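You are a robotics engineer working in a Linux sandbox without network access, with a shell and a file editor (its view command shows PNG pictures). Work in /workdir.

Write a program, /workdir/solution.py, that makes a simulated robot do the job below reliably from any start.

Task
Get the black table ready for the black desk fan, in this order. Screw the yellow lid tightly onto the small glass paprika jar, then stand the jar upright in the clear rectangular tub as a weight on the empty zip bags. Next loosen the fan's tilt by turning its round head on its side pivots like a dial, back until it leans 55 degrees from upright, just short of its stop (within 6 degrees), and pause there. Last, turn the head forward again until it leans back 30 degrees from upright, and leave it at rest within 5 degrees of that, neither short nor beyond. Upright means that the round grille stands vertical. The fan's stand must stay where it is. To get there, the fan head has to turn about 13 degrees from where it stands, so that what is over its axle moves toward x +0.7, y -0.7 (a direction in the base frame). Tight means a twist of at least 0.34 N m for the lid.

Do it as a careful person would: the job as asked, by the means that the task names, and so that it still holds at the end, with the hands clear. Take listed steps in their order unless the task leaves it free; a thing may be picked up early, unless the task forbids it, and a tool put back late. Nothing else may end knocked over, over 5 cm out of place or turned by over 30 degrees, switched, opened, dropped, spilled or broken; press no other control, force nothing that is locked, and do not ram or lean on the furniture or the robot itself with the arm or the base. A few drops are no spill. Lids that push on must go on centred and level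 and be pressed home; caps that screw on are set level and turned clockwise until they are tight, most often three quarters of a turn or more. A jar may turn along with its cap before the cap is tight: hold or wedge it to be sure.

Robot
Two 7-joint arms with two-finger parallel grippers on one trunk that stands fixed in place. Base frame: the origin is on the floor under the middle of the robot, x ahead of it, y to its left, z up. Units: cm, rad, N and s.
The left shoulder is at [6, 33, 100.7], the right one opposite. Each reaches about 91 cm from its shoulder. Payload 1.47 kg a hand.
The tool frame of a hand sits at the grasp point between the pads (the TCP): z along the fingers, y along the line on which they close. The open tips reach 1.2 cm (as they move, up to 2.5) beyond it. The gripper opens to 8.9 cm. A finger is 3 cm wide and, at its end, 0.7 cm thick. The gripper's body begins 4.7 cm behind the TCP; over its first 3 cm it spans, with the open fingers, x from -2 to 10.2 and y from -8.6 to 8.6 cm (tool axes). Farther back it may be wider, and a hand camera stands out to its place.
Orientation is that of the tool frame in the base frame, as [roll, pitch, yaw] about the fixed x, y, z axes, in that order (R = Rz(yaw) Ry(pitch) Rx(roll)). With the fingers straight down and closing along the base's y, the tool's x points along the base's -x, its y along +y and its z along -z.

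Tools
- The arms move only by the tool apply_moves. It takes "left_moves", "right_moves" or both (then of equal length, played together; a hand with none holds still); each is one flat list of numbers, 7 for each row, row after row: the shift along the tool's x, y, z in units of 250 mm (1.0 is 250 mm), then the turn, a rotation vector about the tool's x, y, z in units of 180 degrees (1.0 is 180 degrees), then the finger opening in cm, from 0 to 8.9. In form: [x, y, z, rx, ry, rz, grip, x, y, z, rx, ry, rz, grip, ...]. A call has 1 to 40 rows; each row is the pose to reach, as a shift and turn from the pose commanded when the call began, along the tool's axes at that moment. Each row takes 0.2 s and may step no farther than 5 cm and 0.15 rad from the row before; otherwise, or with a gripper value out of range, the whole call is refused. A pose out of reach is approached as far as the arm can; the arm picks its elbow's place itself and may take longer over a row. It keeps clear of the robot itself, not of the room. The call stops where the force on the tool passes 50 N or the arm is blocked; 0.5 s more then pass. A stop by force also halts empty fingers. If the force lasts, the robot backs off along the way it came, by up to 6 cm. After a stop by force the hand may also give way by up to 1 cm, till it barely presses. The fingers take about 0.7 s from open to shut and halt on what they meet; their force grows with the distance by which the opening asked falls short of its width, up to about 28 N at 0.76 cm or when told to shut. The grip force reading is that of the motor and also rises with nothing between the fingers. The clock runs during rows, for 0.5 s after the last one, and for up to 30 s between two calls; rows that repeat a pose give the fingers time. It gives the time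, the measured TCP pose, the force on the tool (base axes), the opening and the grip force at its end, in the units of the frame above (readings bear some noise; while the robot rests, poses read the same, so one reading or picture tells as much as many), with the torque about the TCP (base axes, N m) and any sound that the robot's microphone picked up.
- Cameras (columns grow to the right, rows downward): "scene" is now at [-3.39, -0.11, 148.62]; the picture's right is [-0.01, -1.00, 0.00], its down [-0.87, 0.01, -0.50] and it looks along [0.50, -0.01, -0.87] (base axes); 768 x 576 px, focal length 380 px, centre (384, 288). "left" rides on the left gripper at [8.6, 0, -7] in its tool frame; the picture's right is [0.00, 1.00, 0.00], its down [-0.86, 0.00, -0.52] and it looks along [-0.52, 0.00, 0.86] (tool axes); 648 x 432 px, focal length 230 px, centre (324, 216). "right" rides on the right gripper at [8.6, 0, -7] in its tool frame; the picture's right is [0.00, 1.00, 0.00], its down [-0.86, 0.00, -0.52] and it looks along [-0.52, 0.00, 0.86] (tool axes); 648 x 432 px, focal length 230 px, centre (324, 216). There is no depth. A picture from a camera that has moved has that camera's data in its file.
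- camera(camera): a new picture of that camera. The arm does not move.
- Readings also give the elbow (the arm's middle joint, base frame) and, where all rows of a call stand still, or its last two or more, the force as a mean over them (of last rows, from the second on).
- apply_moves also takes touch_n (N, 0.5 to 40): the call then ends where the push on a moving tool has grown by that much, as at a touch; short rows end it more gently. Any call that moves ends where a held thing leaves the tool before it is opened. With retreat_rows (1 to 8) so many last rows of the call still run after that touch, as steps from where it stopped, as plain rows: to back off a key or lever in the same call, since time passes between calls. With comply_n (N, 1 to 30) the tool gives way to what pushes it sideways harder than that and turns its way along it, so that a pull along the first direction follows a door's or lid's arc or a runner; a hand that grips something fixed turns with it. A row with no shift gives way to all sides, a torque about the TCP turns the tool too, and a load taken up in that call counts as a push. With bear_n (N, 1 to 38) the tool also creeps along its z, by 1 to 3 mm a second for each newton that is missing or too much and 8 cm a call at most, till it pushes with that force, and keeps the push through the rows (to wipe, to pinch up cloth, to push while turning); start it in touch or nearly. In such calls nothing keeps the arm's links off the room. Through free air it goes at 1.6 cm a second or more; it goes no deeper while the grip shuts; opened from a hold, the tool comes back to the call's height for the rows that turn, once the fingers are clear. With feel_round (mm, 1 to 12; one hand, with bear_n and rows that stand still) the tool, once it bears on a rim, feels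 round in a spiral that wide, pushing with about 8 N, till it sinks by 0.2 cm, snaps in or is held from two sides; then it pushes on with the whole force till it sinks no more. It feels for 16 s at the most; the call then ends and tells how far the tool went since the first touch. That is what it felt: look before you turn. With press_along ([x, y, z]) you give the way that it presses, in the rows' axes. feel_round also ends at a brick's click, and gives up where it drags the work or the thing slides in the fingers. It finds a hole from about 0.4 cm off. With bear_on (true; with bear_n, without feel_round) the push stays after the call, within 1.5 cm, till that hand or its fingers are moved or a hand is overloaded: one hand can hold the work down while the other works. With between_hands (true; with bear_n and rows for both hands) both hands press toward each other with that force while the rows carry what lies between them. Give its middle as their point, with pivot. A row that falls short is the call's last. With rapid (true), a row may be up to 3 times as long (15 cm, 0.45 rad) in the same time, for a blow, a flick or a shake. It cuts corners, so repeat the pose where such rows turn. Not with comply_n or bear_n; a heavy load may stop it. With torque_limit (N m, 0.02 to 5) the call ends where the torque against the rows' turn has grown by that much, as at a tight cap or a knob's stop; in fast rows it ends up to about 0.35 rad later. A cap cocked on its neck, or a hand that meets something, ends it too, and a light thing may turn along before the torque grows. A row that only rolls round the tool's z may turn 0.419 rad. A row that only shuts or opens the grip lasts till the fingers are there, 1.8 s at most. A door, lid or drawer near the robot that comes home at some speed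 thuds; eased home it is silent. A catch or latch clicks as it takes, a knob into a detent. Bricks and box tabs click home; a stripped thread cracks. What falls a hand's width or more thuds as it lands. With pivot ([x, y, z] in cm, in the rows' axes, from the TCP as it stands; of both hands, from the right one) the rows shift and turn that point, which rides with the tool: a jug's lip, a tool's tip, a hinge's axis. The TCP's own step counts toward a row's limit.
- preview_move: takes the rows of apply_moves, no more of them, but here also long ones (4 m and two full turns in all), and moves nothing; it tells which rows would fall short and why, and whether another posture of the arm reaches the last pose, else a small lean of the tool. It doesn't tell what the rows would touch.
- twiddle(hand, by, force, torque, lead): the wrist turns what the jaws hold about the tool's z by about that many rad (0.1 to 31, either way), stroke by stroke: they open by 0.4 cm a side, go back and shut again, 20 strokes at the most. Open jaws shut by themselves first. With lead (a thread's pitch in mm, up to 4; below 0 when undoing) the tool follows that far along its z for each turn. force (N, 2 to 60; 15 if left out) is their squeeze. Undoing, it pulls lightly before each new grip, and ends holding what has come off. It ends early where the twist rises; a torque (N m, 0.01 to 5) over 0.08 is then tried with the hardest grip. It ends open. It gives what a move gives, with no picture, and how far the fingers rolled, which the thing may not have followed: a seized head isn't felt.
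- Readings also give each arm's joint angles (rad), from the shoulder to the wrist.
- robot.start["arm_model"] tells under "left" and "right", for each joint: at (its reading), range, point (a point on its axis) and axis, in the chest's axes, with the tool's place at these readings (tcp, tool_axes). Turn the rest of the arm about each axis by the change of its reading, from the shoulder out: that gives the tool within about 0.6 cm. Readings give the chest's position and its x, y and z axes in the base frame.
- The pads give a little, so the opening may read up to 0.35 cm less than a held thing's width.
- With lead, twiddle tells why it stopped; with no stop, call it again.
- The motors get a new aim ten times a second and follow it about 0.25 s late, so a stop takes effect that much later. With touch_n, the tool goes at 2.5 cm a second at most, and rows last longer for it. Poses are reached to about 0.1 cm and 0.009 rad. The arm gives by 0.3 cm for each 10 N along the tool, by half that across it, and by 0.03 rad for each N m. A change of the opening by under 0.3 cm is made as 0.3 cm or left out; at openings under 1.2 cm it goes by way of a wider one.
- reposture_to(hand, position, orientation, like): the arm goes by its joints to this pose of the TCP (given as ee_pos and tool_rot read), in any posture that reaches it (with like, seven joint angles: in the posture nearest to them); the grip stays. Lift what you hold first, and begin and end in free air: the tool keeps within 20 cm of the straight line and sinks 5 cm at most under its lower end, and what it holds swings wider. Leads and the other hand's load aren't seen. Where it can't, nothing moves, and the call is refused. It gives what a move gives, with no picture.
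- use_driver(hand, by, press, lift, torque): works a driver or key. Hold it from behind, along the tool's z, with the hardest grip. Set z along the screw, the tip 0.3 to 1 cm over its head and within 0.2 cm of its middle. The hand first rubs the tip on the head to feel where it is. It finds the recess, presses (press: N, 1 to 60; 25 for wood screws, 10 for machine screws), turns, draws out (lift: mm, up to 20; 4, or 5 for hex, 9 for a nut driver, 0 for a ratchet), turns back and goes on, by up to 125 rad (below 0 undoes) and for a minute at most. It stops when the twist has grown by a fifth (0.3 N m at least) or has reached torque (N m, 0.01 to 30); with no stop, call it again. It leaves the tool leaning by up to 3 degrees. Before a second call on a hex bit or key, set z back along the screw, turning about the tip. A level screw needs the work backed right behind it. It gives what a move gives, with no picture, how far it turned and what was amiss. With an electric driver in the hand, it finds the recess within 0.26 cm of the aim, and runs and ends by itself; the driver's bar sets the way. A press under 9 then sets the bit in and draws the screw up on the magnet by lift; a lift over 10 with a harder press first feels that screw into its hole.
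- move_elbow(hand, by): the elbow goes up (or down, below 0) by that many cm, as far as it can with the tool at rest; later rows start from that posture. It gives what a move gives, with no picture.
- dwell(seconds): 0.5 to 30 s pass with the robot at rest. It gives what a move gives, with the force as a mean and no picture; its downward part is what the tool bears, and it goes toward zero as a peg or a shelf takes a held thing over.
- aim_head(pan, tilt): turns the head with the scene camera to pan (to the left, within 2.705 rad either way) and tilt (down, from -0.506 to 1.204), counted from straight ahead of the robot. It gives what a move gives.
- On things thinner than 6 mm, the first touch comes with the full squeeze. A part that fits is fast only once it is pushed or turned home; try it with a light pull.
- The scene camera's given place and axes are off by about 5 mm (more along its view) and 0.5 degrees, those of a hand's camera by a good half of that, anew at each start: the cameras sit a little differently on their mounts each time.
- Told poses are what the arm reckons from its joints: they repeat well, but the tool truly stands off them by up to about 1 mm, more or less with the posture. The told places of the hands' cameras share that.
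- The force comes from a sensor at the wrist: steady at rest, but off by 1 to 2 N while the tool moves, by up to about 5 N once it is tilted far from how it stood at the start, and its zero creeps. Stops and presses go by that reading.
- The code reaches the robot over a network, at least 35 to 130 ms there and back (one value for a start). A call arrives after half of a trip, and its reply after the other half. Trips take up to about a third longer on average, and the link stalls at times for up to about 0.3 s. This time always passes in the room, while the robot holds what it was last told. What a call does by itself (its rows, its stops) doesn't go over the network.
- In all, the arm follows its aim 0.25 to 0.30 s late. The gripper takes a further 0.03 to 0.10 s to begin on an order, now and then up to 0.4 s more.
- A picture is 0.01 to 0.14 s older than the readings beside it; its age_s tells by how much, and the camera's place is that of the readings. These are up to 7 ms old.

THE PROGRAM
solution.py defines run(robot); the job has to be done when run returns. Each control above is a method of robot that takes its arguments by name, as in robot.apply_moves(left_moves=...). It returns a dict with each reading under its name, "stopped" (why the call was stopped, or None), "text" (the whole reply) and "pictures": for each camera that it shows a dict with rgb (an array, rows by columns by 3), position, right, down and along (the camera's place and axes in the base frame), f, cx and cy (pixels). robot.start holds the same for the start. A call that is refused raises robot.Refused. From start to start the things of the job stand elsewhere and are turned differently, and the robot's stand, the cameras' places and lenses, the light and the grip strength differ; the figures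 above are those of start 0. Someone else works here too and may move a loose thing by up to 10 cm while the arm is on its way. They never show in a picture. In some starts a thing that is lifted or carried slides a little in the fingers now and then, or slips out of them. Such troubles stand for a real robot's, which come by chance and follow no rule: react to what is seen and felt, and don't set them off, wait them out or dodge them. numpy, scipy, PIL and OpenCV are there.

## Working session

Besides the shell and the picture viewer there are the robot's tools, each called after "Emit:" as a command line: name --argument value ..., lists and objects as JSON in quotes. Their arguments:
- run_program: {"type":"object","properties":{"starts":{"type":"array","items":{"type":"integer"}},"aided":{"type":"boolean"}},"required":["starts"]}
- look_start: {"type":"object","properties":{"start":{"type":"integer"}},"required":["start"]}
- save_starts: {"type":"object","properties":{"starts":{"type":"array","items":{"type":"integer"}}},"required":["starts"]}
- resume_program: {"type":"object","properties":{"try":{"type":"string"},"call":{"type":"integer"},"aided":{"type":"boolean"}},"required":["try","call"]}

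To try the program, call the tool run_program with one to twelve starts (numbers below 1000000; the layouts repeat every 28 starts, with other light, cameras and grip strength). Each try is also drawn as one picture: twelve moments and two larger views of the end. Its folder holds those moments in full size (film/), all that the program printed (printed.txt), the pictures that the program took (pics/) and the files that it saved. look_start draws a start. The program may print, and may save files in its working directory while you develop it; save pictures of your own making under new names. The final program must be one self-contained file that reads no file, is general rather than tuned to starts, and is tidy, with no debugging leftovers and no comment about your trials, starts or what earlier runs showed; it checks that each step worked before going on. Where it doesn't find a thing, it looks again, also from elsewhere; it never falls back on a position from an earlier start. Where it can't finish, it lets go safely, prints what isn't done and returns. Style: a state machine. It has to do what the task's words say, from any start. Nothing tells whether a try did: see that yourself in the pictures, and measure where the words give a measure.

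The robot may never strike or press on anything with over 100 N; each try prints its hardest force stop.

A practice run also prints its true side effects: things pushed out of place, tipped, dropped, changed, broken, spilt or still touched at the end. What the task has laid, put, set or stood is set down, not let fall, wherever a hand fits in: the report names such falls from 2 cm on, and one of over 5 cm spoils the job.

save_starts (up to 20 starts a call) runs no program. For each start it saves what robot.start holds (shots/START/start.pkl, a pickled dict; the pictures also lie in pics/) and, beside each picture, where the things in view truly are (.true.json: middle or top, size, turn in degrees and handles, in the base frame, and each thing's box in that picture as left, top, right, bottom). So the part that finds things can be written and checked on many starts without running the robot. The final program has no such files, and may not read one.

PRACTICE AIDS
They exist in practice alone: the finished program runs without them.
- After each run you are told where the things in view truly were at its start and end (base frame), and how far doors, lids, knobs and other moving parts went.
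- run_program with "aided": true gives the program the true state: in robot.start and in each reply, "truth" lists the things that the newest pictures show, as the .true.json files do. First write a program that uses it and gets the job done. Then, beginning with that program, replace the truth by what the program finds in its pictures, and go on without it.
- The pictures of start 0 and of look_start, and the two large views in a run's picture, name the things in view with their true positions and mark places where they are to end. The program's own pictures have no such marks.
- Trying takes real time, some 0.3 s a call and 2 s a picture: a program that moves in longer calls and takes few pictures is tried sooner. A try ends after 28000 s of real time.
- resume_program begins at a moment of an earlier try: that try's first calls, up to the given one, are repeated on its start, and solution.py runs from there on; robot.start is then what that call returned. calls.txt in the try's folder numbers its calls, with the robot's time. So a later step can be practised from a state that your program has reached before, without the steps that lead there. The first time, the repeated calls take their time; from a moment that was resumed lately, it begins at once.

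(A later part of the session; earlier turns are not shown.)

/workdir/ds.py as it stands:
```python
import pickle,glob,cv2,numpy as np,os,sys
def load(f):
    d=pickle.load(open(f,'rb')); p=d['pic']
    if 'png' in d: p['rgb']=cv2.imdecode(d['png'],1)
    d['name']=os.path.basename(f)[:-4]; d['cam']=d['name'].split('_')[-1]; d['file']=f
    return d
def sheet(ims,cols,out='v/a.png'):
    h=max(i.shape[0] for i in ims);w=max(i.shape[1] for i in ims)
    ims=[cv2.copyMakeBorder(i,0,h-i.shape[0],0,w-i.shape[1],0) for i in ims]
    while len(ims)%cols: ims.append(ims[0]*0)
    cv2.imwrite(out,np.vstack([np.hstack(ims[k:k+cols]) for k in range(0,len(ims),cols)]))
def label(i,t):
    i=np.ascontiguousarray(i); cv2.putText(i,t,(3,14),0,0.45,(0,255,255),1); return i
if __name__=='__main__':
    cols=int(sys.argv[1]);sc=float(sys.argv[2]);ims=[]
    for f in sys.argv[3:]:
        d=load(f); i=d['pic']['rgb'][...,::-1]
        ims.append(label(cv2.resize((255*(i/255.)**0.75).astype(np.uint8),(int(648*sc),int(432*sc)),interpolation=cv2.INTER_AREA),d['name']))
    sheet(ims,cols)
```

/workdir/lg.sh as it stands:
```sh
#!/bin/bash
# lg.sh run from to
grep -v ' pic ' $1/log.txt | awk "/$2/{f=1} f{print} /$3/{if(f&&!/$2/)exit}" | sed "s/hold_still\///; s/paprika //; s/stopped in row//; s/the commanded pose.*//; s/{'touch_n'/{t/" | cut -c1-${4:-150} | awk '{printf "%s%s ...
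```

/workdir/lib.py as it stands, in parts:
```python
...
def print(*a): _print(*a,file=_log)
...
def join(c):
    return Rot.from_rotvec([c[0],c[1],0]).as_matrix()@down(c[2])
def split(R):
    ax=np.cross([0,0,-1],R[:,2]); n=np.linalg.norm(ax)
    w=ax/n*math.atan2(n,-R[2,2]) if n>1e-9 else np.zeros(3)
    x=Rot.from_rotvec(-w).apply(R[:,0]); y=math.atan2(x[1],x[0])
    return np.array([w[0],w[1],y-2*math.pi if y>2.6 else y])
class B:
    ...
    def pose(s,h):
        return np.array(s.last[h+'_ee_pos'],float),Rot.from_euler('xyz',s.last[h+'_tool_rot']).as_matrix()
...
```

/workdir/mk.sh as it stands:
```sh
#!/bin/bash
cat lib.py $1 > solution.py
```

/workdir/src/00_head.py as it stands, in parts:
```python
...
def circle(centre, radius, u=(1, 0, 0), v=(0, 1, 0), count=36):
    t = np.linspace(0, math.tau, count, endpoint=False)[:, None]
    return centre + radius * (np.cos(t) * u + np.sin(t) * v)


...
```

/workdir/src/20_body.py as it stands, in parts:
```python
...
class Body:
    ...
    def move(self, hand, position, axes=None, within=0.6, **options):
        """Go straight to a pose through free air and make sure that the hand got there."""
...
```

Emit:
run_program --starts '[6,8,9,11,13,15,16,19,32,45]' --aided true

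```text
start 6: the program ran to its end; ended at 55 s after 36 calls; force stops 0; side effects: seasoning/cap is still touched; picture: runs/016_start6/film.png
truly, at the start (base frame, cm): paprika jar middle [37.2, -9.2, 77.0], turned 138.0 degrees; clear tub middle [39.5, 20.6, 75.2], turned -89.0 degrees; fan head middle [62.9, -19.3, 82.2], turned to 42.0 degrees (shut 0.0, open 60.0); clear cup middle [62.7, 8.6, 79.5], turned -90.0 degrees; box front flap middle [66.2, 30.1, 92.7], turned to -0.0 degrees (shut 0.0, open 170.0); glove pack middle [68.3, 30.3, 92.2], its own corners [[59.0, 34.7, 86.6], [61.9, 22.1, 86.6], [81.7, 26.7, 93.1], [78.7, 39.4, 93.1]], 84% lying open; zip bag middle [45.4, 1.3, 72.1]; zip bag middle [39.0, 20.5, 72.6]; zip bag middle [43.2, 22.1, 72.5]; zip bag middle [44.0, 22.4, 72.4]; zip bag middle [39.5, 21.8, 72.7]; zip bag middle [36.4, 20.0, 72.5]; zip bag middle [34.5, 21.6, 72.6]; zip bag middle [34.4, 21.2, 72.4]; lid middle [40.0, -18.0, 72.9], turned -90.0 degrees; box back flap middle [75.7, 32.3, 92.7], turned to -0.0 degrees (shut 0.0, open 170.0)
truly, at the end (base frame, cm): paprika jar middle [37.2, -9.2, 77.0], turned 138.0 degrees; clear tub middle [39.5, 20.6, 75.2], turned -89.0 degrees; fan head middle [62.9, -19.3, 82.2], turned to 42.0 degrees (shut 0.0, open 60.0); lid middle [37.0, -25.2, 93.3], turned -38.0 degrees; snack bag middle [41.6, 58.0, 94.4], turned 88.0 degrees; snack bag middle [35.4, 66.6, 92.8], turned -65.0 degrees; fan rotor middle [62.7, -19.1, 82.5], turned to -0.0 degrees (shut 0.0, open 360.0); snack bag middle [35.6, 72.1, 95.6], turned -20.0 degrees; snack bag middle [32.1, 65.8, 88.3], turned 90.0 degrees; snack bag middle [41.3, 60.3, 89.5], turned -34.0 degrees;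 snack bag middle [37.0, 61.0, 86.3], turned 144.0 degrees; snack bag middle [46.5, 62.7, 93.1], turned -115.0 degrees; snack bag middle [35.2, 74.2, 90.5], turned -82.0 degrees; zip bag middle [45.4, 1.3, 72.1]; snack bag middle [37.9, 63.0, 81.0], turned 40.0 degrees; snack bag middle [34.8, 75.8, 87.0], turned -14.0 degrees
truly, parts that move: fan head turns from 0 (shut) to 60 (open) degrees: 42 at the start, 42 to 42 on the way, 42 at the end; box front flap turns from 0 (shut) to 170 (open) degrees: -0 at the start, -0 to -0 on the way, -0 at the end; box back flap turns from 0 (shut) to 170 (open) degrees: -0 at the start, -0 to -0 on the way, -0 at the end; fan rotor turns from 0 (shut) to 360 (open) degrees: -0 at the start, -0 to -0 on the way, -0 at the end

start 8: the program ran to its end; ended at 53 s after 36 calls; force stops 0; side effects: seasoning/cap is still touched; picture: runs/016_start8/film.png
truly, at the start (base frame, cm): paprika jar middle [36.3, -6.2, 77.0], turned 149.0 degrees; clear tub middle [39.5, 25.6, 75.2], turned -89.0 degrees; fan head middle [62.9, -14.3, 82.2], turned to 42.0 degrees (shut 0.0, open 60.0); zip bag middle [45.4, 6.3, 72.1]; zip bag middle [39.0, 25.5, 72.6]; zip bag middle [36.4, 25.0, 72.5]; clear cup middle [62.7, 13.6, 79.5], turned -90.0 degrees; zip bag middle [34.5, 26.6, 72.6]; zip bag middle [34.4, 26.2, 72.4]; zip bag middle [39.5, 26.8, 72.7]; zip bag middle [43.3, 27.1, 72.5]; zip bag middle [44.0, 27.4, 72.4]; box front flap middle [66.2, 35.1, 92.7], turned to -0.0 degrees (shut 0.0, open 170.0); fan rotor middle [62.7, -14.1, 82.5], turned to -0.0 degrees (shut 0.0, open 360.0); lid middle [40.0, -13.0, 72.9], turned -90.0 degrees; glove pack middle [68.3, 35.2, 92.2], its own corners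 [[59.0, 39.7, 86.6], [62.0, 27.1, 86.6], [81.7, 31.7, 93.1], [78.8, 44.4, 93.1]], 84% lying open
truly, at the end (base frame, cm): paprika jar middle [36.3, -6.2, 77.0], turned 149.0 degrees; clear tub middle [39.5, 25.6, 75.2], turned -89.0 degrees; fan head middle [62.9, -14.3, 82.2], turned to 42.0 degrees (shut 0.0, open 60.0); lid middle [36.3, -22.2, 93.1], turned -53.0 degrees; snack bag middle [41.7, 63.0, 94.4], turned 88.0 degrees; fan rotor middle [62.7, -14.1, 82.5], turned to -0.0 degrees (shut 0.0, open 360.0); snack bag middle [35.4, 71.6, 92.8], turned -65.0 degrees; snack bag middle [41.3, 65.3, 89.5], turned -34.0 degrees; snack bag middle [32.2, 70.8, 88.3], turned 90.0 degrees; snack bag middle [35.6, 77.1, 95.6], turned -20.0 degrees; snack bag middle [37.0, 66.0, 86.3], turned 144.0 degrees; snack bag middle [46.5, 67.7, 93.1], turned -115.0 degrees; snack bag middle [49.3, 73.0, 97.0], turned 47.0 degrees; zip bag middle [45.4, 6.3, 72.1]; snack bag middle [35.2, 79.2, 90.5], turned -82.0 degrees; desk fan middle [65.7, -17.1, 77.7], turned -136.0 degrees
truly, parts that move: fan head turns from 0 (shut) to 60 (open) degrees: 42 at the start, 42 to 42 on the way, 42 at the end; box front flap turns from 0 (shut) to 170 (open) degrees: -0 at the start, -0 to -0 on the way, -0 at the end; fan rotor turns from 0 (shut) to 360 (open) degrees: -0 at the start, -0 to -0 on the way, -0 at the end

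start 9: the program ran to its end; ended at 58 s after 36 calls; force stops 0; side effects: seasoning/cap is still touched; picture: runs/016_start9/film.png
truly, at the start (base frame, cm): paprika jar middle [43.4, -28.3, 77.0], turned 81.0 degrees; clear tub middle [34.5, 15.6, 75.2], turned -89.0 degrees; fan head middle [57.9, -24.3, 82.2], turned to 42.0 degrees (shut 0.0, open 60.0); clear cup middle [57.7, 3.6, 79.5], turned -90.0 degrees; fan rotor middle [57.7, -24.1, 82.5], turned to -0.0 degrees (shut 0.0, open 360.0); box front flap middle [61.2, 25.1, 92.7], turned to -0.0 degrees (shut 0.0, open 170.0); glove pack middle [63.3, 25.3, 92.2], its own corners [[54.0, 29.7, 86.6], [56.9, 17.1, 86.6], [76.7, 21.7, 93.1], [73.7, 34.4, 93.1]], 84% lying open; zip bag middle [40.4, -3.7, 72.1]; lid middle [35.0, -23.0, 72.9], turned -90.0 degrees; zip bag middle [38.2, 17.1, 72.5]; zip bag middle [39.0, 17.4, 72.4]; zip bag middle [34.0, 15.5, 72.6]; desk fan middle [60.7, -27.1, 77.7], turned -136.0 degrees; box back flap middle [70.7, 27.3, 92.7], turned to -0.0 degrees (shut 0.0, open 170.0); zip bag middle [34.5, 16.8, 72.7]; zip bag middle [31.4, 15.0, 72.5]
truly, at the end (base frame, cm): paprika jar middle [43.4, -28.3, 77.0], turned 81.0 degrees; clear tub middle [34.5, 15.6, 75.2], turned -89.0 degrees; fan head middle [57.9, -24.3, 82.2], turned to 42.0 degrees (shut 0.0, open 60.0); lid middle [42.0, -44.2, 93.3], turned 123.0 degrees; snack bag middle [36.6, 53.0, 94.4], turned 88.0 degrees; snack bag middle [30.4, 61.6, 92.8], turned -65.0 degrees; snack bag middle [30.6, 67.1, 95.6], turned -20.0 degrees; snack bag middle [36.3, 55.3, 89.5], turned -34.0 degrees; snack bag middle [27.1, 60.8, 88.3], turned 90.0 degrees; snack bag middle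 [41.5, 57.7, 93.1], turned -115.0 degrees; fan rotor middle [57.7, -24.1, 82.5], turned to -0.0 degrees (shut 0.0, open 360.0); snack bag middle [32.0, 56.0, 86.3], turned 144.0 degrees; snack bag middle [44.3, 63.1, 97.0], turned 47.0 degrees; snack bag middle [30.2, 69.2, 90.5], turned -82.0 degrees; snack bag middle [35.5, 71.9, 92.4], turned 40.0 degrees; snack bag middle [45.3, 67.9, 93.9], turned -26.0 degrees
truly, parts that move: fan head turns from 0 (shut) to 60 (open) degrees: 42 at the start, 42 to 42 on the way, 42 at the end; fan rotor turns from 0 (shut) to 360 (open) degrees: -0 at the start, -0 to -0 on the way, -0 at the end; box front flap turns from 0 (shut) to 170 (open) degrees: -0 at the start, -0 to -0 on the way, -0 at the end; box back flap turns from 0 (shut) to 170 (open) degrees: -0 at the start, -0 to -0 on the way, -0 at the end

start 11: the program ran to its end; ended at 52 s after 36 calls; force stops 0; side effects: seasoning/cap is still touched; picture: runs/016_start11/film.png
truly, at the start (base frame, cm): paprika jar middle [39.9, -16.7, 77.0], turned -1.0 degrees; clear tub middle [39.5, 15.6, 75.2], turned -89.0 degrees; fan head middle [62.9, -24.3, 82.2], turned to 42.0 degrees (shut 0.0, open 60.0); lid middle [40.0, -23.0, 72.9], turned -90.0 degrees; fan rotor middle [62.7, -24.1, 82.5], turned to -0.0 degrees (shut 0.0, open 360.0); zip bag middle [36.4, 15.0, 72.5]; zip bag middle [34.5, 16.6, 72.6]; zip bag middle [34.4, 16.2, 72.4]; zip bag middle [39.0, 15.5, 72.6]; zip bag middle [39.5, 16.8, 72.7]; zip bag middle [45.4, -3.7, 72.1]
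truly, at the end (base frame, cm): paprika jar middle [39.9, -16.7, 77.0], turned -1.0 degrees; clear tub middle [39.5, 15.6, 75.2], turned -89.0 degrees; fan head middle [62.9, -24.3, 82.2], turned to 42.0 degrees (shut 0.0, open 60.0); lid middle [39.2, -32.7, 93.2], turned -63.0 degrees; snack bag middle [35.4, 61.6, 92.8], turned -65.0 degrees; snack bag middle [41.7, 53.0, 94.4], turned 88.0 degrees; snack bag middle [35.6, 67.1, 95.6], turned -20.0 degrees; fan rotor middle [62.7, -24.1, 82.5], turned to -0.0 degrees (shut 0.0, open 360.0); snack bag middle [32.2, 60.8, 88.3], turned 90.0 degrees; snack bag middle [41.3, 55.3, 89.5], turned -34.0 degrees; snack bag middle [37.0, 56.0, 86.3], turned 144.0 degrees; snack bag middle [46.5, 57.7, 93.1], turned -115.0 degrees; snack bag middle [35.2, 69.2, 90.5], turned -82.0 degrees; snack bag middle [49.3, 63.0, 97.0], turned 47.0 degrees; snack bag middle [40.5, 71.9, 92.4], turned 40.0 degrees; snack bag middle [34.8, 70.8, 87.0], turned -14.0 degrees
truly, parts that move: fan head turns from 0 (shut) to 60 (open) degrees: 42 at the start, 42 to 42 on the way, 42 at the end; fan rotor turns from 0 (shut) to 360 (open) degrees: -0 at the start, -0 to -0 on the way, -0 at the end

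start 13: the program ran to its end; ended at 57 s after 36 calls; force stops 0; side effects: seasoning/cap is still touched; picture: runs/016_start13/film.png
truly, at the start (base frame, cm): paprika jar middle [37.3, -25.7, 77.0], turned 3.0 degrees; clear tub middle [39.5, 20.6, 75.2], turned -89.0 degrees; fan head middle [62.9, -19.3, 82.2], turned to 42.0 degrees (shut 0.0, open 60.0); fan rotor middle [62.7, -19.1, 82.5], turned to -0.0 degrees (shut 0.0, open 360.0); lid middle [40.0, -18.0, 72.9], turned -90.0 degrees; clear cup middle [62.7, 8.6, 79.5], turned -90.0 degrees; box front flap middle [66.2, 30.1, 92.7], turned to -0.0 degrees (shut 0.0, open 170.0); desk fan middle [65.7, -22.1, 77.7], turned -136.0 degrees; zip bag middle [45.4, 1.3, 72.1]; glove pack middle [68.3, 30.2, 92.2], its own corners [[59.0, 34.7, 86.6], [62.0, 22.1, 86.6], [81.7, 26.7, 93.1], [78.8, 39.4, 93.1]], 84% lying open; zip bag middle [39.0, 20.5, 72.6]; zip bag middle [43.3, 22.1, 72.5]; zip bag middle [44.0, 22.4, 72.4]; zip bag middle [39.5, 21.8, 72.7]; zip bag middle [36.4, 20.0, 72.5]
truly, at the end (base frame, cm): paprika jar middle [37.3, -25.7, 77.0], turned 3.0 degrees; clear tub middle [39.5, 20.6, 75.2], turned -89.0 degrees; fan head middle [62.9, -19.3, 82.2], turned to 42.0 degrees (shut 0.0, open 60.0); lid middle [34.8, -41.5, 93.2], turned 171.0 degrees; snack bag middle [41.7, 58.0, 94.4], turned 88.0 degrees; snack bag middle [35.4, 66.6, 92.8], turned -65.0 degrees; snack bag middle [35.6, 72.1, 95.6], turned -20.0 degrees; snack bag middle [32.2, 65.8, 88.3], turned 90.0 degrees; snack bag middle [41.3, 60.3, 89.5], turned -34.0 degrees; snack bag middle [37.0, 61.0, 86.3], turned 144.0 degrees; snack bag middle [46.5, 62.7, 93.1], turned -115.0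 degrees; snack bag middle [35.2, 74.2, 90.5], turned -82.0 degrees; snack bag middle [49.3, 68.0, 97.0], turned 47.0 degrees; snack bag middle [37.9, 63.0, 81.0], turned 40.0 degrees; snack bag middle [34.8, 75.8, 87.0], turned -14.0 degrees; fan rotor middle [62.7, -19.1, 82.5], turned to -0.0 degrees (shut 0.0, open 360.0)
truly, parts that move: fan head turns from 0 (shut) to 60 (open) degrees: 42 at the start, 42 to 42 on the way, 42 at the end; fan rotor turns from 0 (shut) to 360 (open) degrees: -0 at the start, -0 to -0 on the way, -0 at the end; box front flap turns from 0 (shut) to 170 (open) degrees: -0 at the start, -0 to -0 on the way, -0 at the end

start 15: the program ran to its end; ended at 66 s after 43 calls; force stops 0; side effects: seasoning/cap is still touched; picture: runs/016_start15/film.png
truly, at the start (base frame, cm): paprika jar middle [39.5, -2.4, 77.0], turned 93.0 degrees; clear tub middle [39.5, 25.6, 75.2], turned -89.0 degrees; fan head middle [62.9, -14.3, 82.2], turned to 42.0 degrees (shut 0.0, open 60.0); clear cup middle [62.7, 13.6, 79.5], turned -90.0 degrees; box front flap middle [66.2, 35.1, 92.7], turned to -0.0 degrees (shut 0.0, open 170.0); zip bag middle [45.4, 6.3, 72.1]; fan rotor middle [62.7, -14.1, 82.5], turned to -0.0 degrees (shut 0.0, open 360.0); glove pack middle [68.3, 35.2, 92.2], its own corners [[59.0, 39.7, 86.6], [62.0, 27.1, 86.6], [81.7, 31.7, 93.1], [78.8, 44.4, 93.1]], 84% lying open; zip bag middle [43.3, 27.1, 72.5]; lid middle [40.0, -13.0, 72.9], turned -90.0 degrees; zip bag middle [44.0, 27.4, 72.4]; zip bag middle [39.0, 25.5, 72.6]; zip bag middle [39.5, 26.8, 72.7]; box back flap middle [75.7, 37.3, 92.7], turned to -0.0 degrees (shut 0.0, open 170.0); zip bag middle [36.4, 25.0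, 72.5]; zip bag middle [34.4, 26.2, 72.4]
truly, at the end (base frame, cm): paprika jar middle [39.5, -2.4, 77.0], turned 93.0 degrees; clear tub middle [39.5, 25.6, 75.2], turned -89.0 degrees; fan head middle [62.9, -14.3, 82.2], turned to 42.0 degrees (shut 0.0, open 60.0); lid middle [41.3, -18.2, 93.2], turned -42.0 degrees; zip bag middle [45.4, 6.3, 72.1]; fan rotor middle [62.7, -14.1, 82.5], turned to -0.0 degrees (shut 0.0, open 360.0); zip bag middle [36.4, 25.0, 72.5]; zip bag middle [39.0, 25.5, 72.6]; zip bag middle [34.4, 26.2, 72.4]; zip bag middle [34.5, 26.6, 72.6]; zip bag middle [39.5, 26.8, 72.7]; zip bag middle [43.3, 27.1, 72.5]; zip bag middle [44.0, 27.4, 72.4]; clear cup middle [62.7, 13.6, 79.5], turned -90.0 degrees; desk fan middle [65.7, -17.1, 77.7], turned -136.0 degrees; macaroni puff middle [38.6, 38.6, 73.1], turned 69.0 degrees
truly, parts that move: fan head turns from 0 (shut) to 60 (open) degrees: 42 at the start, 42 to 42 on the way, 42 at the end; box front flap turns from 0 (shut) to 170 (open) degrees: -0 at the start, -0 to -0 on the way, -0 at the end; fan rotor turns from 0 (shut) to 360 (open) degrees: -0 at the start, -0 to -0 on the way, -0 at the end; box back flap turns from 0 (shut) to 170 (open) degrees: -0 at the start, -0 to -0 on the way, -0 at the end; fan switch slides from 0 (shut) to 14 (open) mm: 0 at the start, 0 to 0 on the way, 0 at the end

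start 16: the program ran to its end; ended at 60 s after 36 calls; force stops 0; side effects: seasoning/cap is still touched; picture: runs/016_start16/film.png
truly, at the start (base frame, cm): paprika jar middle [47.2, -18.4, 77.0], turned -58.0 degrees; clear tub middle [39.5, 25.6, 75.2], turned -89.0 degrees; fan head middle [62.9, -14.3, 82.2], turned to 42.0 degrees (shut 0.0, open 60.0); zip bag middle [45.4, 6.3, 72.1]; clear cup middle [62.7, 13.6, 79.5], turned -90.0 degrees; fan rotor middle [62.7, -14.1, 82.5], turned to -0.0 degrees (shut 0.0, open 360.0); zip bag middle [39.0, 25.5, 72.6]; zip bag middle [36.4, 25.0, 72.5]; lid middle [40.0, -13.0, 72.9], turned -90.0 degrees; zip bag middle [39.5, 26.8, 72.7]; zip bag middle [34.4, 26.2, 72.4]; zip bag middle [34.5, 26.6, 72.6]; zip bag middle [43.2, 27.1, 72.5]; zip bag middle [44.0, 27.4, 72.4]; box front flap middle [66.2, 35.1, 92.7], turned to -0.0 degrees (shut 0.0, open 170.0); glove pack middle [68.3, 35.3, 92.2], its own corners [[59.0, 39.7, 86.6], [61.9, 27.1, 86.6], [81.7, 31.7, 93.1], [78.7, 44.4, 93.1]], 84% lying open
truly, at the end (base frame, cm): paprika jar middle [47.2, -18.4, 77.0], turned -58.0 degrees; clear tub middle [39.5, 25.6, 75.2], turned -89.0 degrees; fan head middle [62.9, -14.3, 82.2], turned to 42.0 degrees (shut 0.0, open 60.0); lid middle [47.7, -34.3, 93.3], turned 131.0 degrees; fan rotor middle [62.7, -14.1, 82.5], turned to -0.0 degrees (shut 0.0, open 360.0); snack bag middle [41.6, 63.0, 94.4], turned 88.0 degrees; snack bag middle [35.4, 71.6, 92.8], turned -65.0 degrees; snack bag middle [41.3, 65.3, 89.5], turned -34.0 degrees; snack bag middle [32.1, 70.8, 88.3], turned 90.0 degrees; snack bag middle [35.6, 77.1, 95.6], turned -20.0 degrees; snack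 bag middle [37.0, 66.0, 86.3], turned 144.0 degrees; desk fan middle [65.7, -17.1, 77.7], turned -136.0 degrees; snack bag middle [46.5, 67.7, 93.1], turned -115.0 degrees; snack bag middle [49.3, 73.1, 97.0], turned 47.0 degrees; snack bag middle [35.2, 79.2, 90.5], turned -82.0 degrees; snack bag middle [37.9, 68.0, 81.0], turned 40.0 degrees
truly, parts that move: fan head turns from 0 (shut) to 60 (open) degrees: 42 at the start, 42 to 42 on the way, 42 at the end; fan rotor turns from 0 (shut) to 360 (open) degrees: -0 at the start, -0 to -0 on the way, -0 at the end; box front flap turns from 0 (shut) to 170 (open) degrees: -0 at the start, -0 to -0 on the way, -0 at the end

start 19: the program ran to its end; ended at 61 s after 36 calls; force stops 0; side effects: seasoning/cap is still touched; picture: runs/016_start19/film.png
truly, at the start (base frame, cm): paprika jar middle [51.2, -22.3, 77.0], turned -167.0 degrees; clear tub middle [44.5, 20.6, 75.2], turned -89.0 degrees; fan head middle [67.9, -19.3, 82.2], turned to 42.0 degrees (shut 0.0, open 60.0); clear cup middle [67.7, 8.6, 79.5], turned -90.0 degrees; zip bag middle [50.4, 1.3, 72.1]; fan rotor middle [67.7, -19.1, 82.5], turned to -0.0 degrees (shut 0.0, open 360.0); lid middle [45.0, -18.0, 72.9], turned -90.0 degrees; box front flap middle [71.2, 30.1, 92.7], turned to -0.0 degrees (shut 0.0, open 170.0); zip bag middle [44.0, 20.5, 72.6]; zip bag middle [48.3, 22.1, 72.5]; zip bag middle [49.0, 22.4, 72.4]; zip bag middle [41.4, 20.0, 72.5]; zip bag middle [44.5, 21.8, 72.7]; glove pack middle [73.3, 30.2, 92.2], its own corners [[64.0, 34.7, 86.6], [67.0, 22.1, 86.6], [86.7, 26.7, 93.1], [83.8, 39.4, 93.1]], 84% lying open; zip bag middle [39.4, 21.2, 72.4]; zip bag middle [39.5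, 21.6, 72.6]
truly, at the end (base frame, cm): paprika jar middle [51.2, -22.3, 77.0], turned -167.0 degrees; clear tub middle [44.5, 20.6, 75.2], turned -89.0 degrees; fan head middle [67.9, -19.3, 82.2], turned to 42.0 degrees (shut 0.0, open 60.0); lid middle [51.8, -38.2, 93.7], turned 135.0 degrees; fan rotor middle [67.7, -19.1, 82.5], turned to -0.0 degrees (shut 0.0, open 360.0); snack bag middle [40.4, 66.6, 92.8], turned -65.0 degrees; snack bag middle [46.7, 58.0, 94.4], turned 88.0 degrees; snack bag middle [40.6, 72.1, 95.6], turned -20.0 degrees; snack bag middle [37.2, 65.8, 88.3], turned 90.0 degrees; snack bag middle [46.3, 60.3, 89.5], turned -34.0 degrees; desk fan middle [70.7, -22.1, 77.7], turned -136.0 degrees; snack bag middle [42.0, 61.0, 86.3], turned 144.0 degrees; snack bag middle [51.5, 62.7, 93.1], turned -115.0 degrees; snack bag middle [40.2, 74.2, 90.5], turned -82.0 degrees; snack bag middle [54.3, 68.0, 97.0], turned 47.0 degrees; snack bag middle [39.8, 75.8, 87.0], turned -14.0 degrees
truly, parts that move: fan head turns from 0 (shut) to 60 (open) degrees: 42 at the start, 42 to 42 on the way, 42 at the end; fan rotor turns from 0 (shut) to 360 (open) degrees: -0 at the start, -0 to -0 on the way, -0 at the end; box front flap turns from 0 (shut) to 170 (open) degrees: -0 at the start, -0 to -0 on the way, -0 at the end

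start 32: the program ran to its end; ended at 58 s after 36 calls; force stops 0; side effects: seasoning/cap is still touched; picture: runs/016_start32/film.png
truly, at the start (base frame, cm): paprika jar middle [56.0, -5.1, 77.0], turned 140.0 degrees; clear tub middle [39.5, 15.6, 75.2], turned -89.0 degrees; fan head middle [62.9, -24.3, 82.2], turned to 42.0 degrees (shut 0.0, open 60.0); lid middle [40.0, -23.0, 72.9], turned -90.0 degrees; fan rotor middle [62.7, -24.1, 82.5], turned to -0.0 degrees (shut 0.0, open 360.0); clear cup middle [62.7, 3.6, 79.5], turned -90.0 degrees; zip bag middle [45.4, -3.7, 72.1]; zip bag middle [39.0, 15.5, 72.6]; zip bag middle [36.4, 15.0, 72.5]; box front flap middle [66.2, 25.1, 92.7], turned to -0.0 degrees (shut 0.0, open 170.0); zip bag middle [39.5, 16.8, 72.7]; zip bag middle [34.5, 16.6, 72.6]; zip bag middle [34.4, 16.2, 72.4]; zip bag middle [43.3, 17.1, 72.5]; zip bag middle [44.0, 17.4, 72.4]; glove pack middle [68.3, 25.2, 92.2], its own corners [[59.0, 29.7, 86.6], [62.0, 17.1, 86.6], [81.7, 21.7, 93.1], [78.8, 34.4, 93.1]], 84% lying open
truly, at the end (base frame, cm): paprika jar middle [56.0, -5.1, 77.0], turned 140.0 degrees; clear tub middle [39.5, 15.6, 75.2], turned -89.0 degrees; fan head middle [62.9, -24.3, 82.2], turned to 42.0 degrees (shut 0.0, open 60.0); lid middle [63.2, -19.3, 93.1], turned -55.0 degrees; fan rotor middle [62.7, -24.1, 82.5], turned to -0.0 degrees (shut 0.0, open 360.0); desk fan middle [65.7, -27.1, 77.7], turned -136.0 degrees; fan switch middle [72.5, -28.1, 74.7], slid to 0.0 (shut 0.0, open 1.4); snack bag middle [35.4, 61.6, 92.8], turned -65.0 degrees; snack bag middle [41.7, 53.0, 94.4], turned 88.0 degrees; snack bag middle [35.6, 67.1, 95.6], turned -20.0 degrees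; clear cup middle [62.7, 3.6, 79.5], turned -90.0 degrees; snack bag middle [32.2, 60.8, 88.3], turned 90.0 degrees; snack bag middle [41.3, 55.3, 89.5], turned -34.0 degrees; snack bag middle [37.0, 56.0, 86.3], turned 144.0 degrees; snack bag middle [46.5, 57.7, 93.1], turned -115.0 degrees; snack bag middle [35.2, 69.2, 90.5], turned -82.0 degrees
truly, parts that move: fan head turns from 0 (shut) to 60 (open) degrees: 42 at the start, 42 to 42 on the way, 42 at the end; fan rotor turns from 0 (shut) to 360 (open) degrees: -0 at the start, -0 to -0 on the way, -0 at the end; box front flap turns from 0 (shut) to 170 (open) degrees: -0 at the start, -0 to -0 on the way, -0 at the end; fan switch slides from 0 (shut) to 14 (open) mm: 0 at the start, 0 to 0 on the way, 0 at the end

start 45: the program ran to its end; ended at 150 s after 101 calls; force stops 0; side effects: none; picture: runs/016_start45/film.png
truly, at the start (base frame, cm): paprika jar middle [56.1, 0.1, 77.0], turned 119.0 degrees; clear tub middle [40.2, 15.6, 75.2], turned -91.0 degrees; fan head middle [62.9, -19.3, 82.2], turned to 42.0 degrees (shut 0.0, open 60.0); clear cup middle [62.7, 8.6, 79.5], turned -90.0 degrees; zip bag middle [45.4, 1.3, 72.1]; box front flap middle [66.2, 30.1, 92.7], turned to -0.0 degrees (shut 0.0, open 170.0); zip bag middle [39.8, 15.5, 72.6]; zip bag middle [44.1, 17.0, 72.5]; zip bag middle [44.9, 17.2, 72.4]; zip bag middle [40.3, 16.8, 72.7]; zip bag middle [37.1, 15.1, 72.5]; glove pack middle [68.3, 30.2, 92.2], its own corners [[59.0, 34.7, 86.6], [62.0, 22.1, 86.6], [81.7, 26.7, 93.1], [78.8, 39.4, 93.1]], 84% lying open; zip bag middle [35.3, 16.8, 72.6]; zip bag middle [35.2, 16.4, 72.4]; fan rotor middle [62.7, -19.1, 82.5], turned to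 -0.0 degrees (shut 0.0, open 360.0); lid middle [40.0, -18.0, 72.9], turned -90.0 degrees
truly, at the end (base frame, cm): paprika jar middle [56.1, 0.1, 77.0], turned 119.0 degrees; clear tub middle [40.2, 15.6, 75.2], turned -91.0 degrees; fan head middle [63.0, -19.8, 82.2], turned to 38.4 degrees (shut 0.0, open 60.0); fan rotor middle [62.8, -19.5, 82.5], turned to -0.0 degrees (shut 0.0, open 360.0); desk fan middle [65.8, -22.5, 77.7], turned -134.0 degrees; lid middle [57.7, -13.3, 72.9], turned -108.0 degrees; fan switch middle [72.6, -23.3, 74.7], slid to 0.0 (shut 0.0, open 1.4); clear cup middle [62.7, 8.6, 79.5], turned -90.0 degrees; snack bag middle [41.7, 58.0, 94.4], turned 88.0 degrees; desk fan plug middle [86.0, -26.0, 80.5], turned 180.0 degrees; snack bag middle [35.4, 66.6, 92.8], turned -65.0 degrees; desk fan cord middle [85.1, -15.9, 72.5]; snack bag middle [35.6, 72.1, 95.6], turned -20.0 degrees; snack bag middle [32.2, 65.8, 88.3], turned 90.0 degrees; snack bag middle [41.3, 60.3, 89.5], turned -34.0 degrees; snack bag middle [37.0, 61.0, 86.3], turned 144.0 degrees
truly, parts that move: fan head turns from 0 (shut) to 60 (open) degrees: 42 at the start, 38.4 to 42 on the way, 38.4 at the end; box front flap turns from 0 (shut) to 170 (open) degrees: -0 at the start, -0 to -0 on the way, -0 at the end; fan rotor turns from 0 (shut) to 360 (open) degrees: -0 at the start, -0 to -0 on the way, -0 at the end; fan switch slides from 0 (shut) to 14 (open) mm: 0 at the start, 0 to 0 on the way, 0 at the end
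```

```bash
cd /workdir && grep -h SETBACK runs/016*/log.txt | cut -c1-200; ./lg.sh runs/016_start45 'STATE hold_jar' 'zzz' | grep -n -B3 -A2 'SETBACK' | cut -c1-260 | head -30; grep -h -A3 'side ' runs/016_start15/log.txt | cut -c1-150
```

```text
SETBACK reposture_to was refused: it found no way there; nothing moved
SETBACK reposture_to was refused: it found no way there; nothing moved
SETBACK the left hand does not reach [38.8 -2.2 75.7]
SETBACK reposture_to was refused: it found no way there; nothing moved
SETBACK reposture_to was refused: it found no way there; nothing moved
SETBACK reposture_to was refused: it found no way there; nothing moved
SETBACK the right hand was stopped: stopped in row 5 (right hand): the held thing left the tool; the commanded pose is now the measured one
SETBACK reposture_to was refused: it found no way there; nothing moved
SETBACK reposture_to was refused: it found no way there; nothing moved
SETBACK reposture_to was refused: it found no way there; nothing moved
SETBACK reposture_to was refused: it found no way there; nothing moved
SETBACK reposture_to was refused: it found no way there; nothing moved
2-STATE hold_jar
3-side 0.46893851588951285 1.0499999999999998 2.1084571333227724
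4-31 move/hold_jar r [54.22, -14.3, 93.5] yaw -0.02 F [-0.3, -0.3, 0.2] Mz 0.01 w 0.0 STOP 5 (right hand): the held thing left the tool; | T lid [57.7, -13.3, 72.9] 0 -108.0
5:SETBACK the right hand was stopped: 5 (right hand): the held thing left the tool; 
6-32 _run_code/_run_module_as_main r {'seconds': 2} [54.2, -14.28, 93.52] yaw -0.01 F [-0.4, -0.1, -0.2] Mz 0.01 w 0.0 
7-36 set_grip l [24.0, 50.01, 113.01] yaw 0.30 F [0.0, 0.3, -0.2] Mz 0.0 w 7.0 
--
26-STATE hold_jar
27-side 0.46893851588951285 1.0499999999999998 2.1084571333227724
28-63 move/hold_jar r [68.03, -10.67, 95.0] yaw 0.46 F [-0.2, -0.5, 0.2] Mz 0.01 w 0.0 
29:SETBACK reposture_to was refused: it found no way there; nothing moved
30-64 _run_code/_run_module_as_main r {'seconds': 2} [68.02, -10.65, 94.99] yaw 0.47 F [0.2, 0.0, 0.0] Mz 0.02 w 0.0 
31-68 set_grip l [24.0, 50.01, 113.01] yaw 0.30 F [0.0, -0.1, -0.2] Mz 0.01 w 7.0 
--
50-STATE hold_jar
51-side 0.46893851588951285 1.0499999999999998 2.1084571333227724
52-95 move/hold_jar r [68.01, -10.47, 94.9] yaw 0.47 F [0.3, 0.0, -0.2] Mz 0.01 w 0.0 
53:SETBACK reposture_to was refused: it found no way there; nothing moved
54-96 _run_code/_run_module_as_main r {'seconds': 2} [67.97, -10.55, 94.92] yaw 0.47 F [-0.1, 0.1, 0.2] Mz 0.0 w 0.0 
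55-cpu 2.031763993
side -0.26296737389682834 0.55 8.478105079246603
31 move/hold_jar r  [41.23, -18.26, 94.94] yaw -0.26 F [-0.2, 0.2, -0.1] Mz 0.01 w 3.85 
      T lid [41.3, -18.2, 93.2] 0 -42.0
32 reposture/hold_jar l  [29.39, 0.33, 93.2] yaw -0.26 F [-0.4, -0.9, -0.4] Mz 0.16 w 8.89 
```

```bash
cd /workdir && cat > slip.py <<'E'
import re,sys,glob,ast,numpy as np
for f in sys.argv[1:]:
    T={};out=[];cur=None;L=open(f+'/log.txt').read().split('\n');st=''
    def flush():
        if cur and cur[2]>3 and cur[2]<4.4 and cur[3]=='r' and st not in('screw_lid','seat_lid'):
            k='lid' if st!='pick_jar' and st!='place_jar' else 'paprika jar'
            if k in T:
                d=np.array(T[k][0])-cur[1]; out.append('%s%s:%.1f,%.1f/%s'%(k[0],cur[0],np.hypot(*d[:2]),d[2],T[k][1]))
    for l in L:
        m=re.match(r' +T (lid|paprika jar|clear tub) (\[.*?\]) (\S+)',l)
        if m:
            new=ast.literal_eval(m[2])
            if m[1] in T and np.hypot(*(np.array(new)-T[m[1]][0])[:2])>1 and not (cur and 3<cur[2]<4.4): out.append('MOVED %s@%s %s'%(m[1],cur and cur[0],new))
            T[m[1]]=(new,m[3]); continue
        m=re.match(r'(\d+) \S+ ([lr]) .*?(\[.*?\]) yaw.* w (\S+)',l)
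        if m:
            flush(); cur=(m[1],np.array(ast.literal_eval(m[3])),float(m[4]),m[2])
        if l.startswith('STATE'): flush(); cur=None; st=l.split()[1]
    flush(); print(f.split('/')[-1],' '.join(out))
E
python slip.py runs/015* runs/016* | cut -c1-260; grep -A12 '^side ' runs/016_start15/log.txt | grep -v pic | tail -7| cut -c1-150
```

```text
015_start1 l21:0.1,-1.8/0 l23:0.1,-1.8/0 l24:0.1,-1.8/0 l26:0.0,-1.8/0 l28:0.1,-1.8/0 l30:0.1,-1.8/0 p99:0.1,-1.6/0 p101:0.1,-1.6/0 p103:0.1,-1.6/0 p107:0.1,-1.5/0 p108:0.0,-1.6/0
015_start10 l21:0.0,-1.8/0 l23:0.0,-1.7/0 l24:0.1,-1.3/0 l26:0.1,-1.2/0 l28:0.1,-0.9/0 l30:0.0,-0.8/0 p91:0.2,-1.6/0 p93:0.3,-1.7/0 p95:0.2,-1.6/0 p96:0.2,-1.7/0 p97:0.2,-1.7/0 p98:0.2,-1.7/0 MOVED lid@103 [40.8, 15.3, 87.8] MOVED paprika jar@103 [40.2, 14.8, 
015_start12 l21:0.1,-1.7/0 l23:0.1,-1.7/0 l24:0.1,-1.7/0 l26:0.0,-1.7/1 l28:0.1,-1.7/0 l30:0.1,-1.7/0 p97:0.1,-1.6/0 p99:0.1,-1.6/0 p101:0.1,-1.6/0 p105:0.2,-1.6/0 p106:0.2,-1.7/0
015_start17 l21:0.1,-1.7/0 l23:0.0,-1.7/0 l24:0.1,-1.8/0 l26:0.1,-1.8/0 l28:0.1,-1.8/0 l30:0.0,-1.8/0 p92:0.1,-5.0/0 p94:0.2,-5.0/0 p96:0.1,-5.1/0 p97:0.1,-5.0/0 p98:0.1,-5.0/0 p99:0.1,-5.0/0
015_start2 l21:0.0,-1.7/0 l23:0.0,-1.8/0 l24:0.0,-1.8/0 l26:0.0,-1.7/0 l28:0.0,-1.7/0 l30:0.0,-1.7/0 p92:0.0,-1.6/0 p94:0.1,-1.5/0 p96:0.0,-1.6/0 p97:0.1,-1.7/0 p98:0.1,-1.6/0 p99:0.1,-1.6/0
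015_start20 l21:0.0,-1.7/0 l23:0.1,-1.7/0 l24:0.1,-1.7/0 l26:0.0,-1.8/0 l28:0.0,-1.7/0 l30:0.0,-1.7/0 p92:0.1,-1.6/0 p94:0.1,-1.6/0 p96:0.1,-1.6/0 p97:0.0,-1.6/0 p98:0.0,-1.6/0 p99:0.0,-1.6/0 MOVED lid@104 [40.0, 26.4, 74.6] MOVED paprika jar@104 [38.2, 22.3, 
015_start3 l21:0.1,-1.8/0 l23:0.1,-1.8/0 l24:0.0,-1.7/0 l26:0.1,-1.8/0 l28:0.1,-1.7/0 l30:0.1,-1.7/0 p92:0.0,-1.6/0 p94:0.1,-1.6/0 p96:0.0,-1.6/0 p97:0.0,-1.6/0 p98:0.0,-1.6/0 p99:0.0,-1.6/0 MOVED lid@104 [40.9, 15.1, 87.8] MOVED paprika jar@108 [38.4, 4.7, 74
015_start4 l21:0.0,-1.8/0 l23:0.1,-1.8/0 l24:0.1,-1.5/0 l26:0.0,-1.6/0 l28:0.1,-1.6/0 l30:0.1,-1.6/0 p92:0.0,-4.8/0 p94:0.0,-4.9/0 p96:0.1,-4.8/1 p97:0.0,-4.8/0 p98:0.0,-4.8/0 p99:0.0,-4.8/0
015_start5 l21:0.1,-1.8/0 l23:0.1,-1.6/0 l24:0.0,-1.7/0 l26:0.0,-1.6/0 l28:0.0,-1.7/0 l30:0.0,-1.7/0 p93:0.0,-1.6/0 p95:0.1,-1.6/0 p97:0.1,-1.7/0 p98:0.2,-1.6/0 p99:0.2,-1.6/0 p100:0.2,-1.6/0 MOVED lid@105 [47.2, 10.1, 80.4] MOVED paprika jar@105 [45.3, 12.6, 
015_start7 l21:0.0,-1.8/0 l23:0.0,-1.7/0 l24:0.0,-1.7/0 l26:0.0,-1.7/0 l28:0.0,-1.7/0 l30:0.1,-1.7/0 p92:0.1,-1.6/0 p94:0.1,-1.6/0 p96:0.1,-1.6/0 p100:0.0,-1.6/0 p101:0.1,-1.6/0
016_start11 l28:0.1,-1.7/0 l30:0.1,-1.8/0 l31:0.1,-1.8/0 l32:0.1,-1.8/0
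016_start13 l28:0.1,-1.8/0 l30:0.0,-1.8/0 l31:0.0,-1.8/0 l32:0.1,-1.8/0
016_start15 l28:0.1,-1.7/0 l30:0.1,-1.7/0 l31:0.1,-1.7/0 l40:0.1,-1.8/0
016_start16 l28:0.1,-1.8/0 l30:0.1,-1.7/0 l31:0.1,-1.7/0 l32:0.0,-1.7/0
016_start19 l28:0.0,-1.8/0 l30:0.1,-1.7/0 l31:0.1,-1.5/0 l32:0.1,-1.3/0
016_start32 l28:0.1,-1.8/0 l30:0.1,-1.8/0 l31:0.1,-1.9/0 l32:0.0,-1.9/0
016_start45 l28:0.0,-1.7/0 l30:0.0,-1.7/0 MOVED lid@31 [57.7, -13.3, 72.9]
016_start6 l28:0.0,-1.8/0 l30:0.1,-1.8/0 l31:0.0,-1.8/0 l32:0.0,-1.8/0
016_start8 l28:0.0,-1.8/0 l30:0.0,-1.7/0 l31:0.0,-1.8/1 l32:0.1,-1.8/1
016_start9 l28:0.1,-1.7/0 l30:0.1,-1.7/0 l31:0.1,-1.7/0 l32:0.1,-1.7/0
32 reposture/hold_jar l  [29.39, 0.33, 93.2] yaw -0.26 F [-0.4, -0.9, -0.4] Mz 0.16 w 8.89 
      T lid [41.3, -18.3, 93.2] 0 -42.0
34 move/hold_jar l  [33.22, -0.7, 77.28] yaw -0.27 F [-0.1, -0.9, 0.1] Mz 0.13 w 7.0 
37 move/hold_jar l  [35.1, -1.22, 76.74] yaw -0.27 F [-0.5, -0.8, -0.3] Mz 0.14 w 7.0 
38 move/hold_jar l  [35.1, -1.2, 76.75] yaw -0.27 F [-0.4, -0.7, -0.5] Mz 0.13 w 7.0 
      T lid [41.3, -18.2, 93.2] 0 -42.0
39 move/hold_jar l  [35.09, -1.21, 76.75] yaw -0.27 F [-0.3, -0.7, -0.5] Mz 0.13 w 7.0 
```

```bash
cd /workdir && sed -n '30,38p' runs/016_start15/calls.txt | cut -c1-150; cat > e8.py <<'E'
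def run(robot):
    b=B(robot); b.grip={'left':7,'right':0}
    print(robot.start['left_joint angles'],robot.start['left_elbow'],robot.start['left_ee_pos'])
    r=robot.preview_move(left_moves=[0,0,6/25,0,0,0,7]); print(r['text'])
    b.move('left',b.pose('left')[0]+b.pose('left')[1][:,2]*6)
    b.move('right',b.pose('right')[0]+[0,-8,8])
    r=robot.preview_move(left_moves=[0,0,3/25,0,0,0,7]); print(r['text'])
E
./mk.sh e8.py
```

```text
30 50.1 s apply_moves
31 52.2 s apply_moves
32 56.1 s reposture_to
33 56.2 s camera
34 60.1 s apply_moves
35 60.2 s camera
36 60.3 s camera
37 61.4 s apply_moves
38 62.2 s apply_moves
```

Emit:
resume_program --try "016_start15" --call 34

```text
start 15: the program ran to its end; ended at 62 s after 4 calls; force stops 0; side effects: seasoning/cap is still touched; picture: runs/017_start15/film.png
truly, at the start (base frame, cm): paprika jar middle [39.5, -2.4, 77.0], turned 93.0 degrees; clear tub middle [39.5, 25.6, 75.2], turned -89.0 degrees; fan head middle [62.9, -14.3, 82.2], turned to 42.0 degrees (shut 0.0, open 60.0); clear cup middle [62.7, 13.6, 79.5], turned -90.0 degrees; box front flap middle [66.2, 35.1, 92.7], turned to -0.0 degrees (shut 0.0, open 170.0); zip bag middle [45.4, 6.3, 72.1]; fan rotor middle [62.7, -14.1, 82.5], turned to -0.0 degrees (shut 0.0, open 360.0); glove pack middle [68.3, 35.2, 92.2], its own corners [[59.0, 39.7, 86.6], [62.0, 27.1, 86.6], [81.7, 31.7, 93.1], [78.8, 44.4, 93.1]], 84% lying open; zip bag middle [43.3, 27.1, 72.5]; lid middle [40.0, -13.0, 72.9], turned -90.0 degrees; zip bag middle [44.0, 27.4, 72.4]; zip bag middle [39.0, 25.5, 72.6]; zip bag middle [39.5, 26.8, 72.7]; box back flap middle [75.7, 37.3, 92.7], turned to -0.0 degrees (shut 0.0, open 170.0); zip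 bag middle [36.4, 25.0, 72.5]; zip bag middle [34.4, 26.2, 72.4]
truly, at the end (base frame, cm): paprika jar middle [39.5, -2.4, 77.0], turned 93.0 degrees; clear tub middle [39.5, 25.6, 75.2], turned -89.0 degrees; fan head middle [62.9, -14.3, 82.2], turned to 42.0 degrees (shut 0.0, open 60.0); lid middle [41.3, -26.3, 101.3], turned -42.0 degrees; zip bag middle [45.4, 6.3, 72.1]; zip bag middle [36.4, 25.0, 72.5]; zip bag middle [39.0, 25.5, 72.6]; zip bag middle [34.4, 26.2, 72.4]; zip bag middle [34.5, 26.6, 72.6]; zip bag middle [39.5, 26.8, 72.7]; zip bag middle [43.3, 27.1, 72.5]; zip bag middle [44.0, 27.4, 72.4]; fan rotor middle [62.7, -14.1, 82.5], turned to -0.0 degrees (shut 0.0, open 360.0); clear cup middle [62.7, 13.6, 79.5], turned -90.0 degrees; desk fan middle [65.7, -17.1, 77.7], turned -136.0 degrees; macaroni puff middle [38.6, 38.6, 73.1], turned 69.0 degrees
truly, parts that move: fan head turns from 0 (shut) to 60 (open) degrees: 42 at the start, 42 to 42 on the way, 42 at the end; box front flap turns from 0 (shut) to 170 (open) degrees: -0 at the start, -0 to -0 on the way, -0 at the end; fan rotor turns from 0 (shut) to 360 (open) degrees: -0 at the start, -0 to -0 on the way, -0 at the end; box back flap turns from 0 (shut) to 170 (open) degrees: -0 at the start, -0 to -0 on the way, -0 at the end
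```

```bash
cd /workdir && cut -c1-700 runs/017_start15/log.txt
```

```text
[-0.286, -1.712, 1.993, 2.698, -0.532, -0.257, 2.522] [-20.2, 20.31, 94.4] [33.2, -0.67, 77.28]
left hand would fall short: row 1 (row 1: the arm would meet the robot's body; short by 4.0 cm and 0.0 rad; another posture of the arm reaches the last pose)
move left [38.8  -2.19 75.76] err 3.99 stop None F [-0.6, -0.7, -0.3] M [0.0, -0.06, 0.13] w 7.0 q [-0.354, -1.777, 1.988, 2.658, -0.506, -0.311, 2.515] el [-18.81, 18.71, 92.6]
move right [ 41.23 -26.24 102.96] err 0.10 stop None F [0.1, -0.1, -0.1] M [0.01, 0.01, -0.01] w 3.85 q [-1.431, -1.196, 0.937, 2.162, 0.888, 1.827, -0.403] el [6.6, -6.51, 114.31]
left hand would fall short: row 1 (row 1: the arm would meet the robot's body; short by 3.0 cm and 0.0 rad; another posture of the arm reaches the last pose)
```

```bash
cd /workdir && cat >> ds.py <<'E'
def pr(p,P):
    d=np.asarray(P,float)-p['position']; z=d@p['along']
    return np.stack([p['cx']+p['f']*(d@p['right'])/z,p['cy']+p['f']*(d@p['down'])/z],-1)
def cut(d,P,half,size,curves=(),gamma=0.7):
    p=d['pic']; c=pr(p,P); half=half*p['f']/((np.asarray(P)-p['position'])@p['along']); s=size/2/half
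    M=np.array([[s,0,size/2-s*c[0]],[0,s,size/2-s*c[1]]])
    im=cv2.warpAffine(np.ascontiguousarray(p['rgb'][...,::-1]),M,(size,size),flags=cv2.INTER_CUBIC)
    im=(255*(im/255.)**gamma).astype(np.uint8)
    cols=[(0,0,255),(0,255,0),(255,128,0),(0,255,255),(255,0,255),(255,255,0)]
    for k,Q in enumerate(curves):
        for q in np.atleast_2d(pr(p,Q))@M[:,:2].T+M[:,2]: cv2.circle(im,(int(q[0]*16),int(q[1]*16)),12,cols[k%6],-1,cv2.LINE_AA,4)
    return im
E
python - <<'E'
from ds import *
ims=[]
for r in sorted(glob.glob('runs/016*'))[:8]:
    fs=sorted(glob.glob(r+'/*survey*pkl'))[:4]+sorted(glob.glob(r+'/*locate_jar*pkl'))[:3]+sorted(glob.glob(r+'/*pick_lid*pkl'))[:1]
    for f in fs:
        d=load(f); ims.append(label(cut(d,d['known']['paprika jar']['centre'],6,180),r[9:]+d['cam'][0]))
sheet(ims,8)
E
```

```text
(no output)
```

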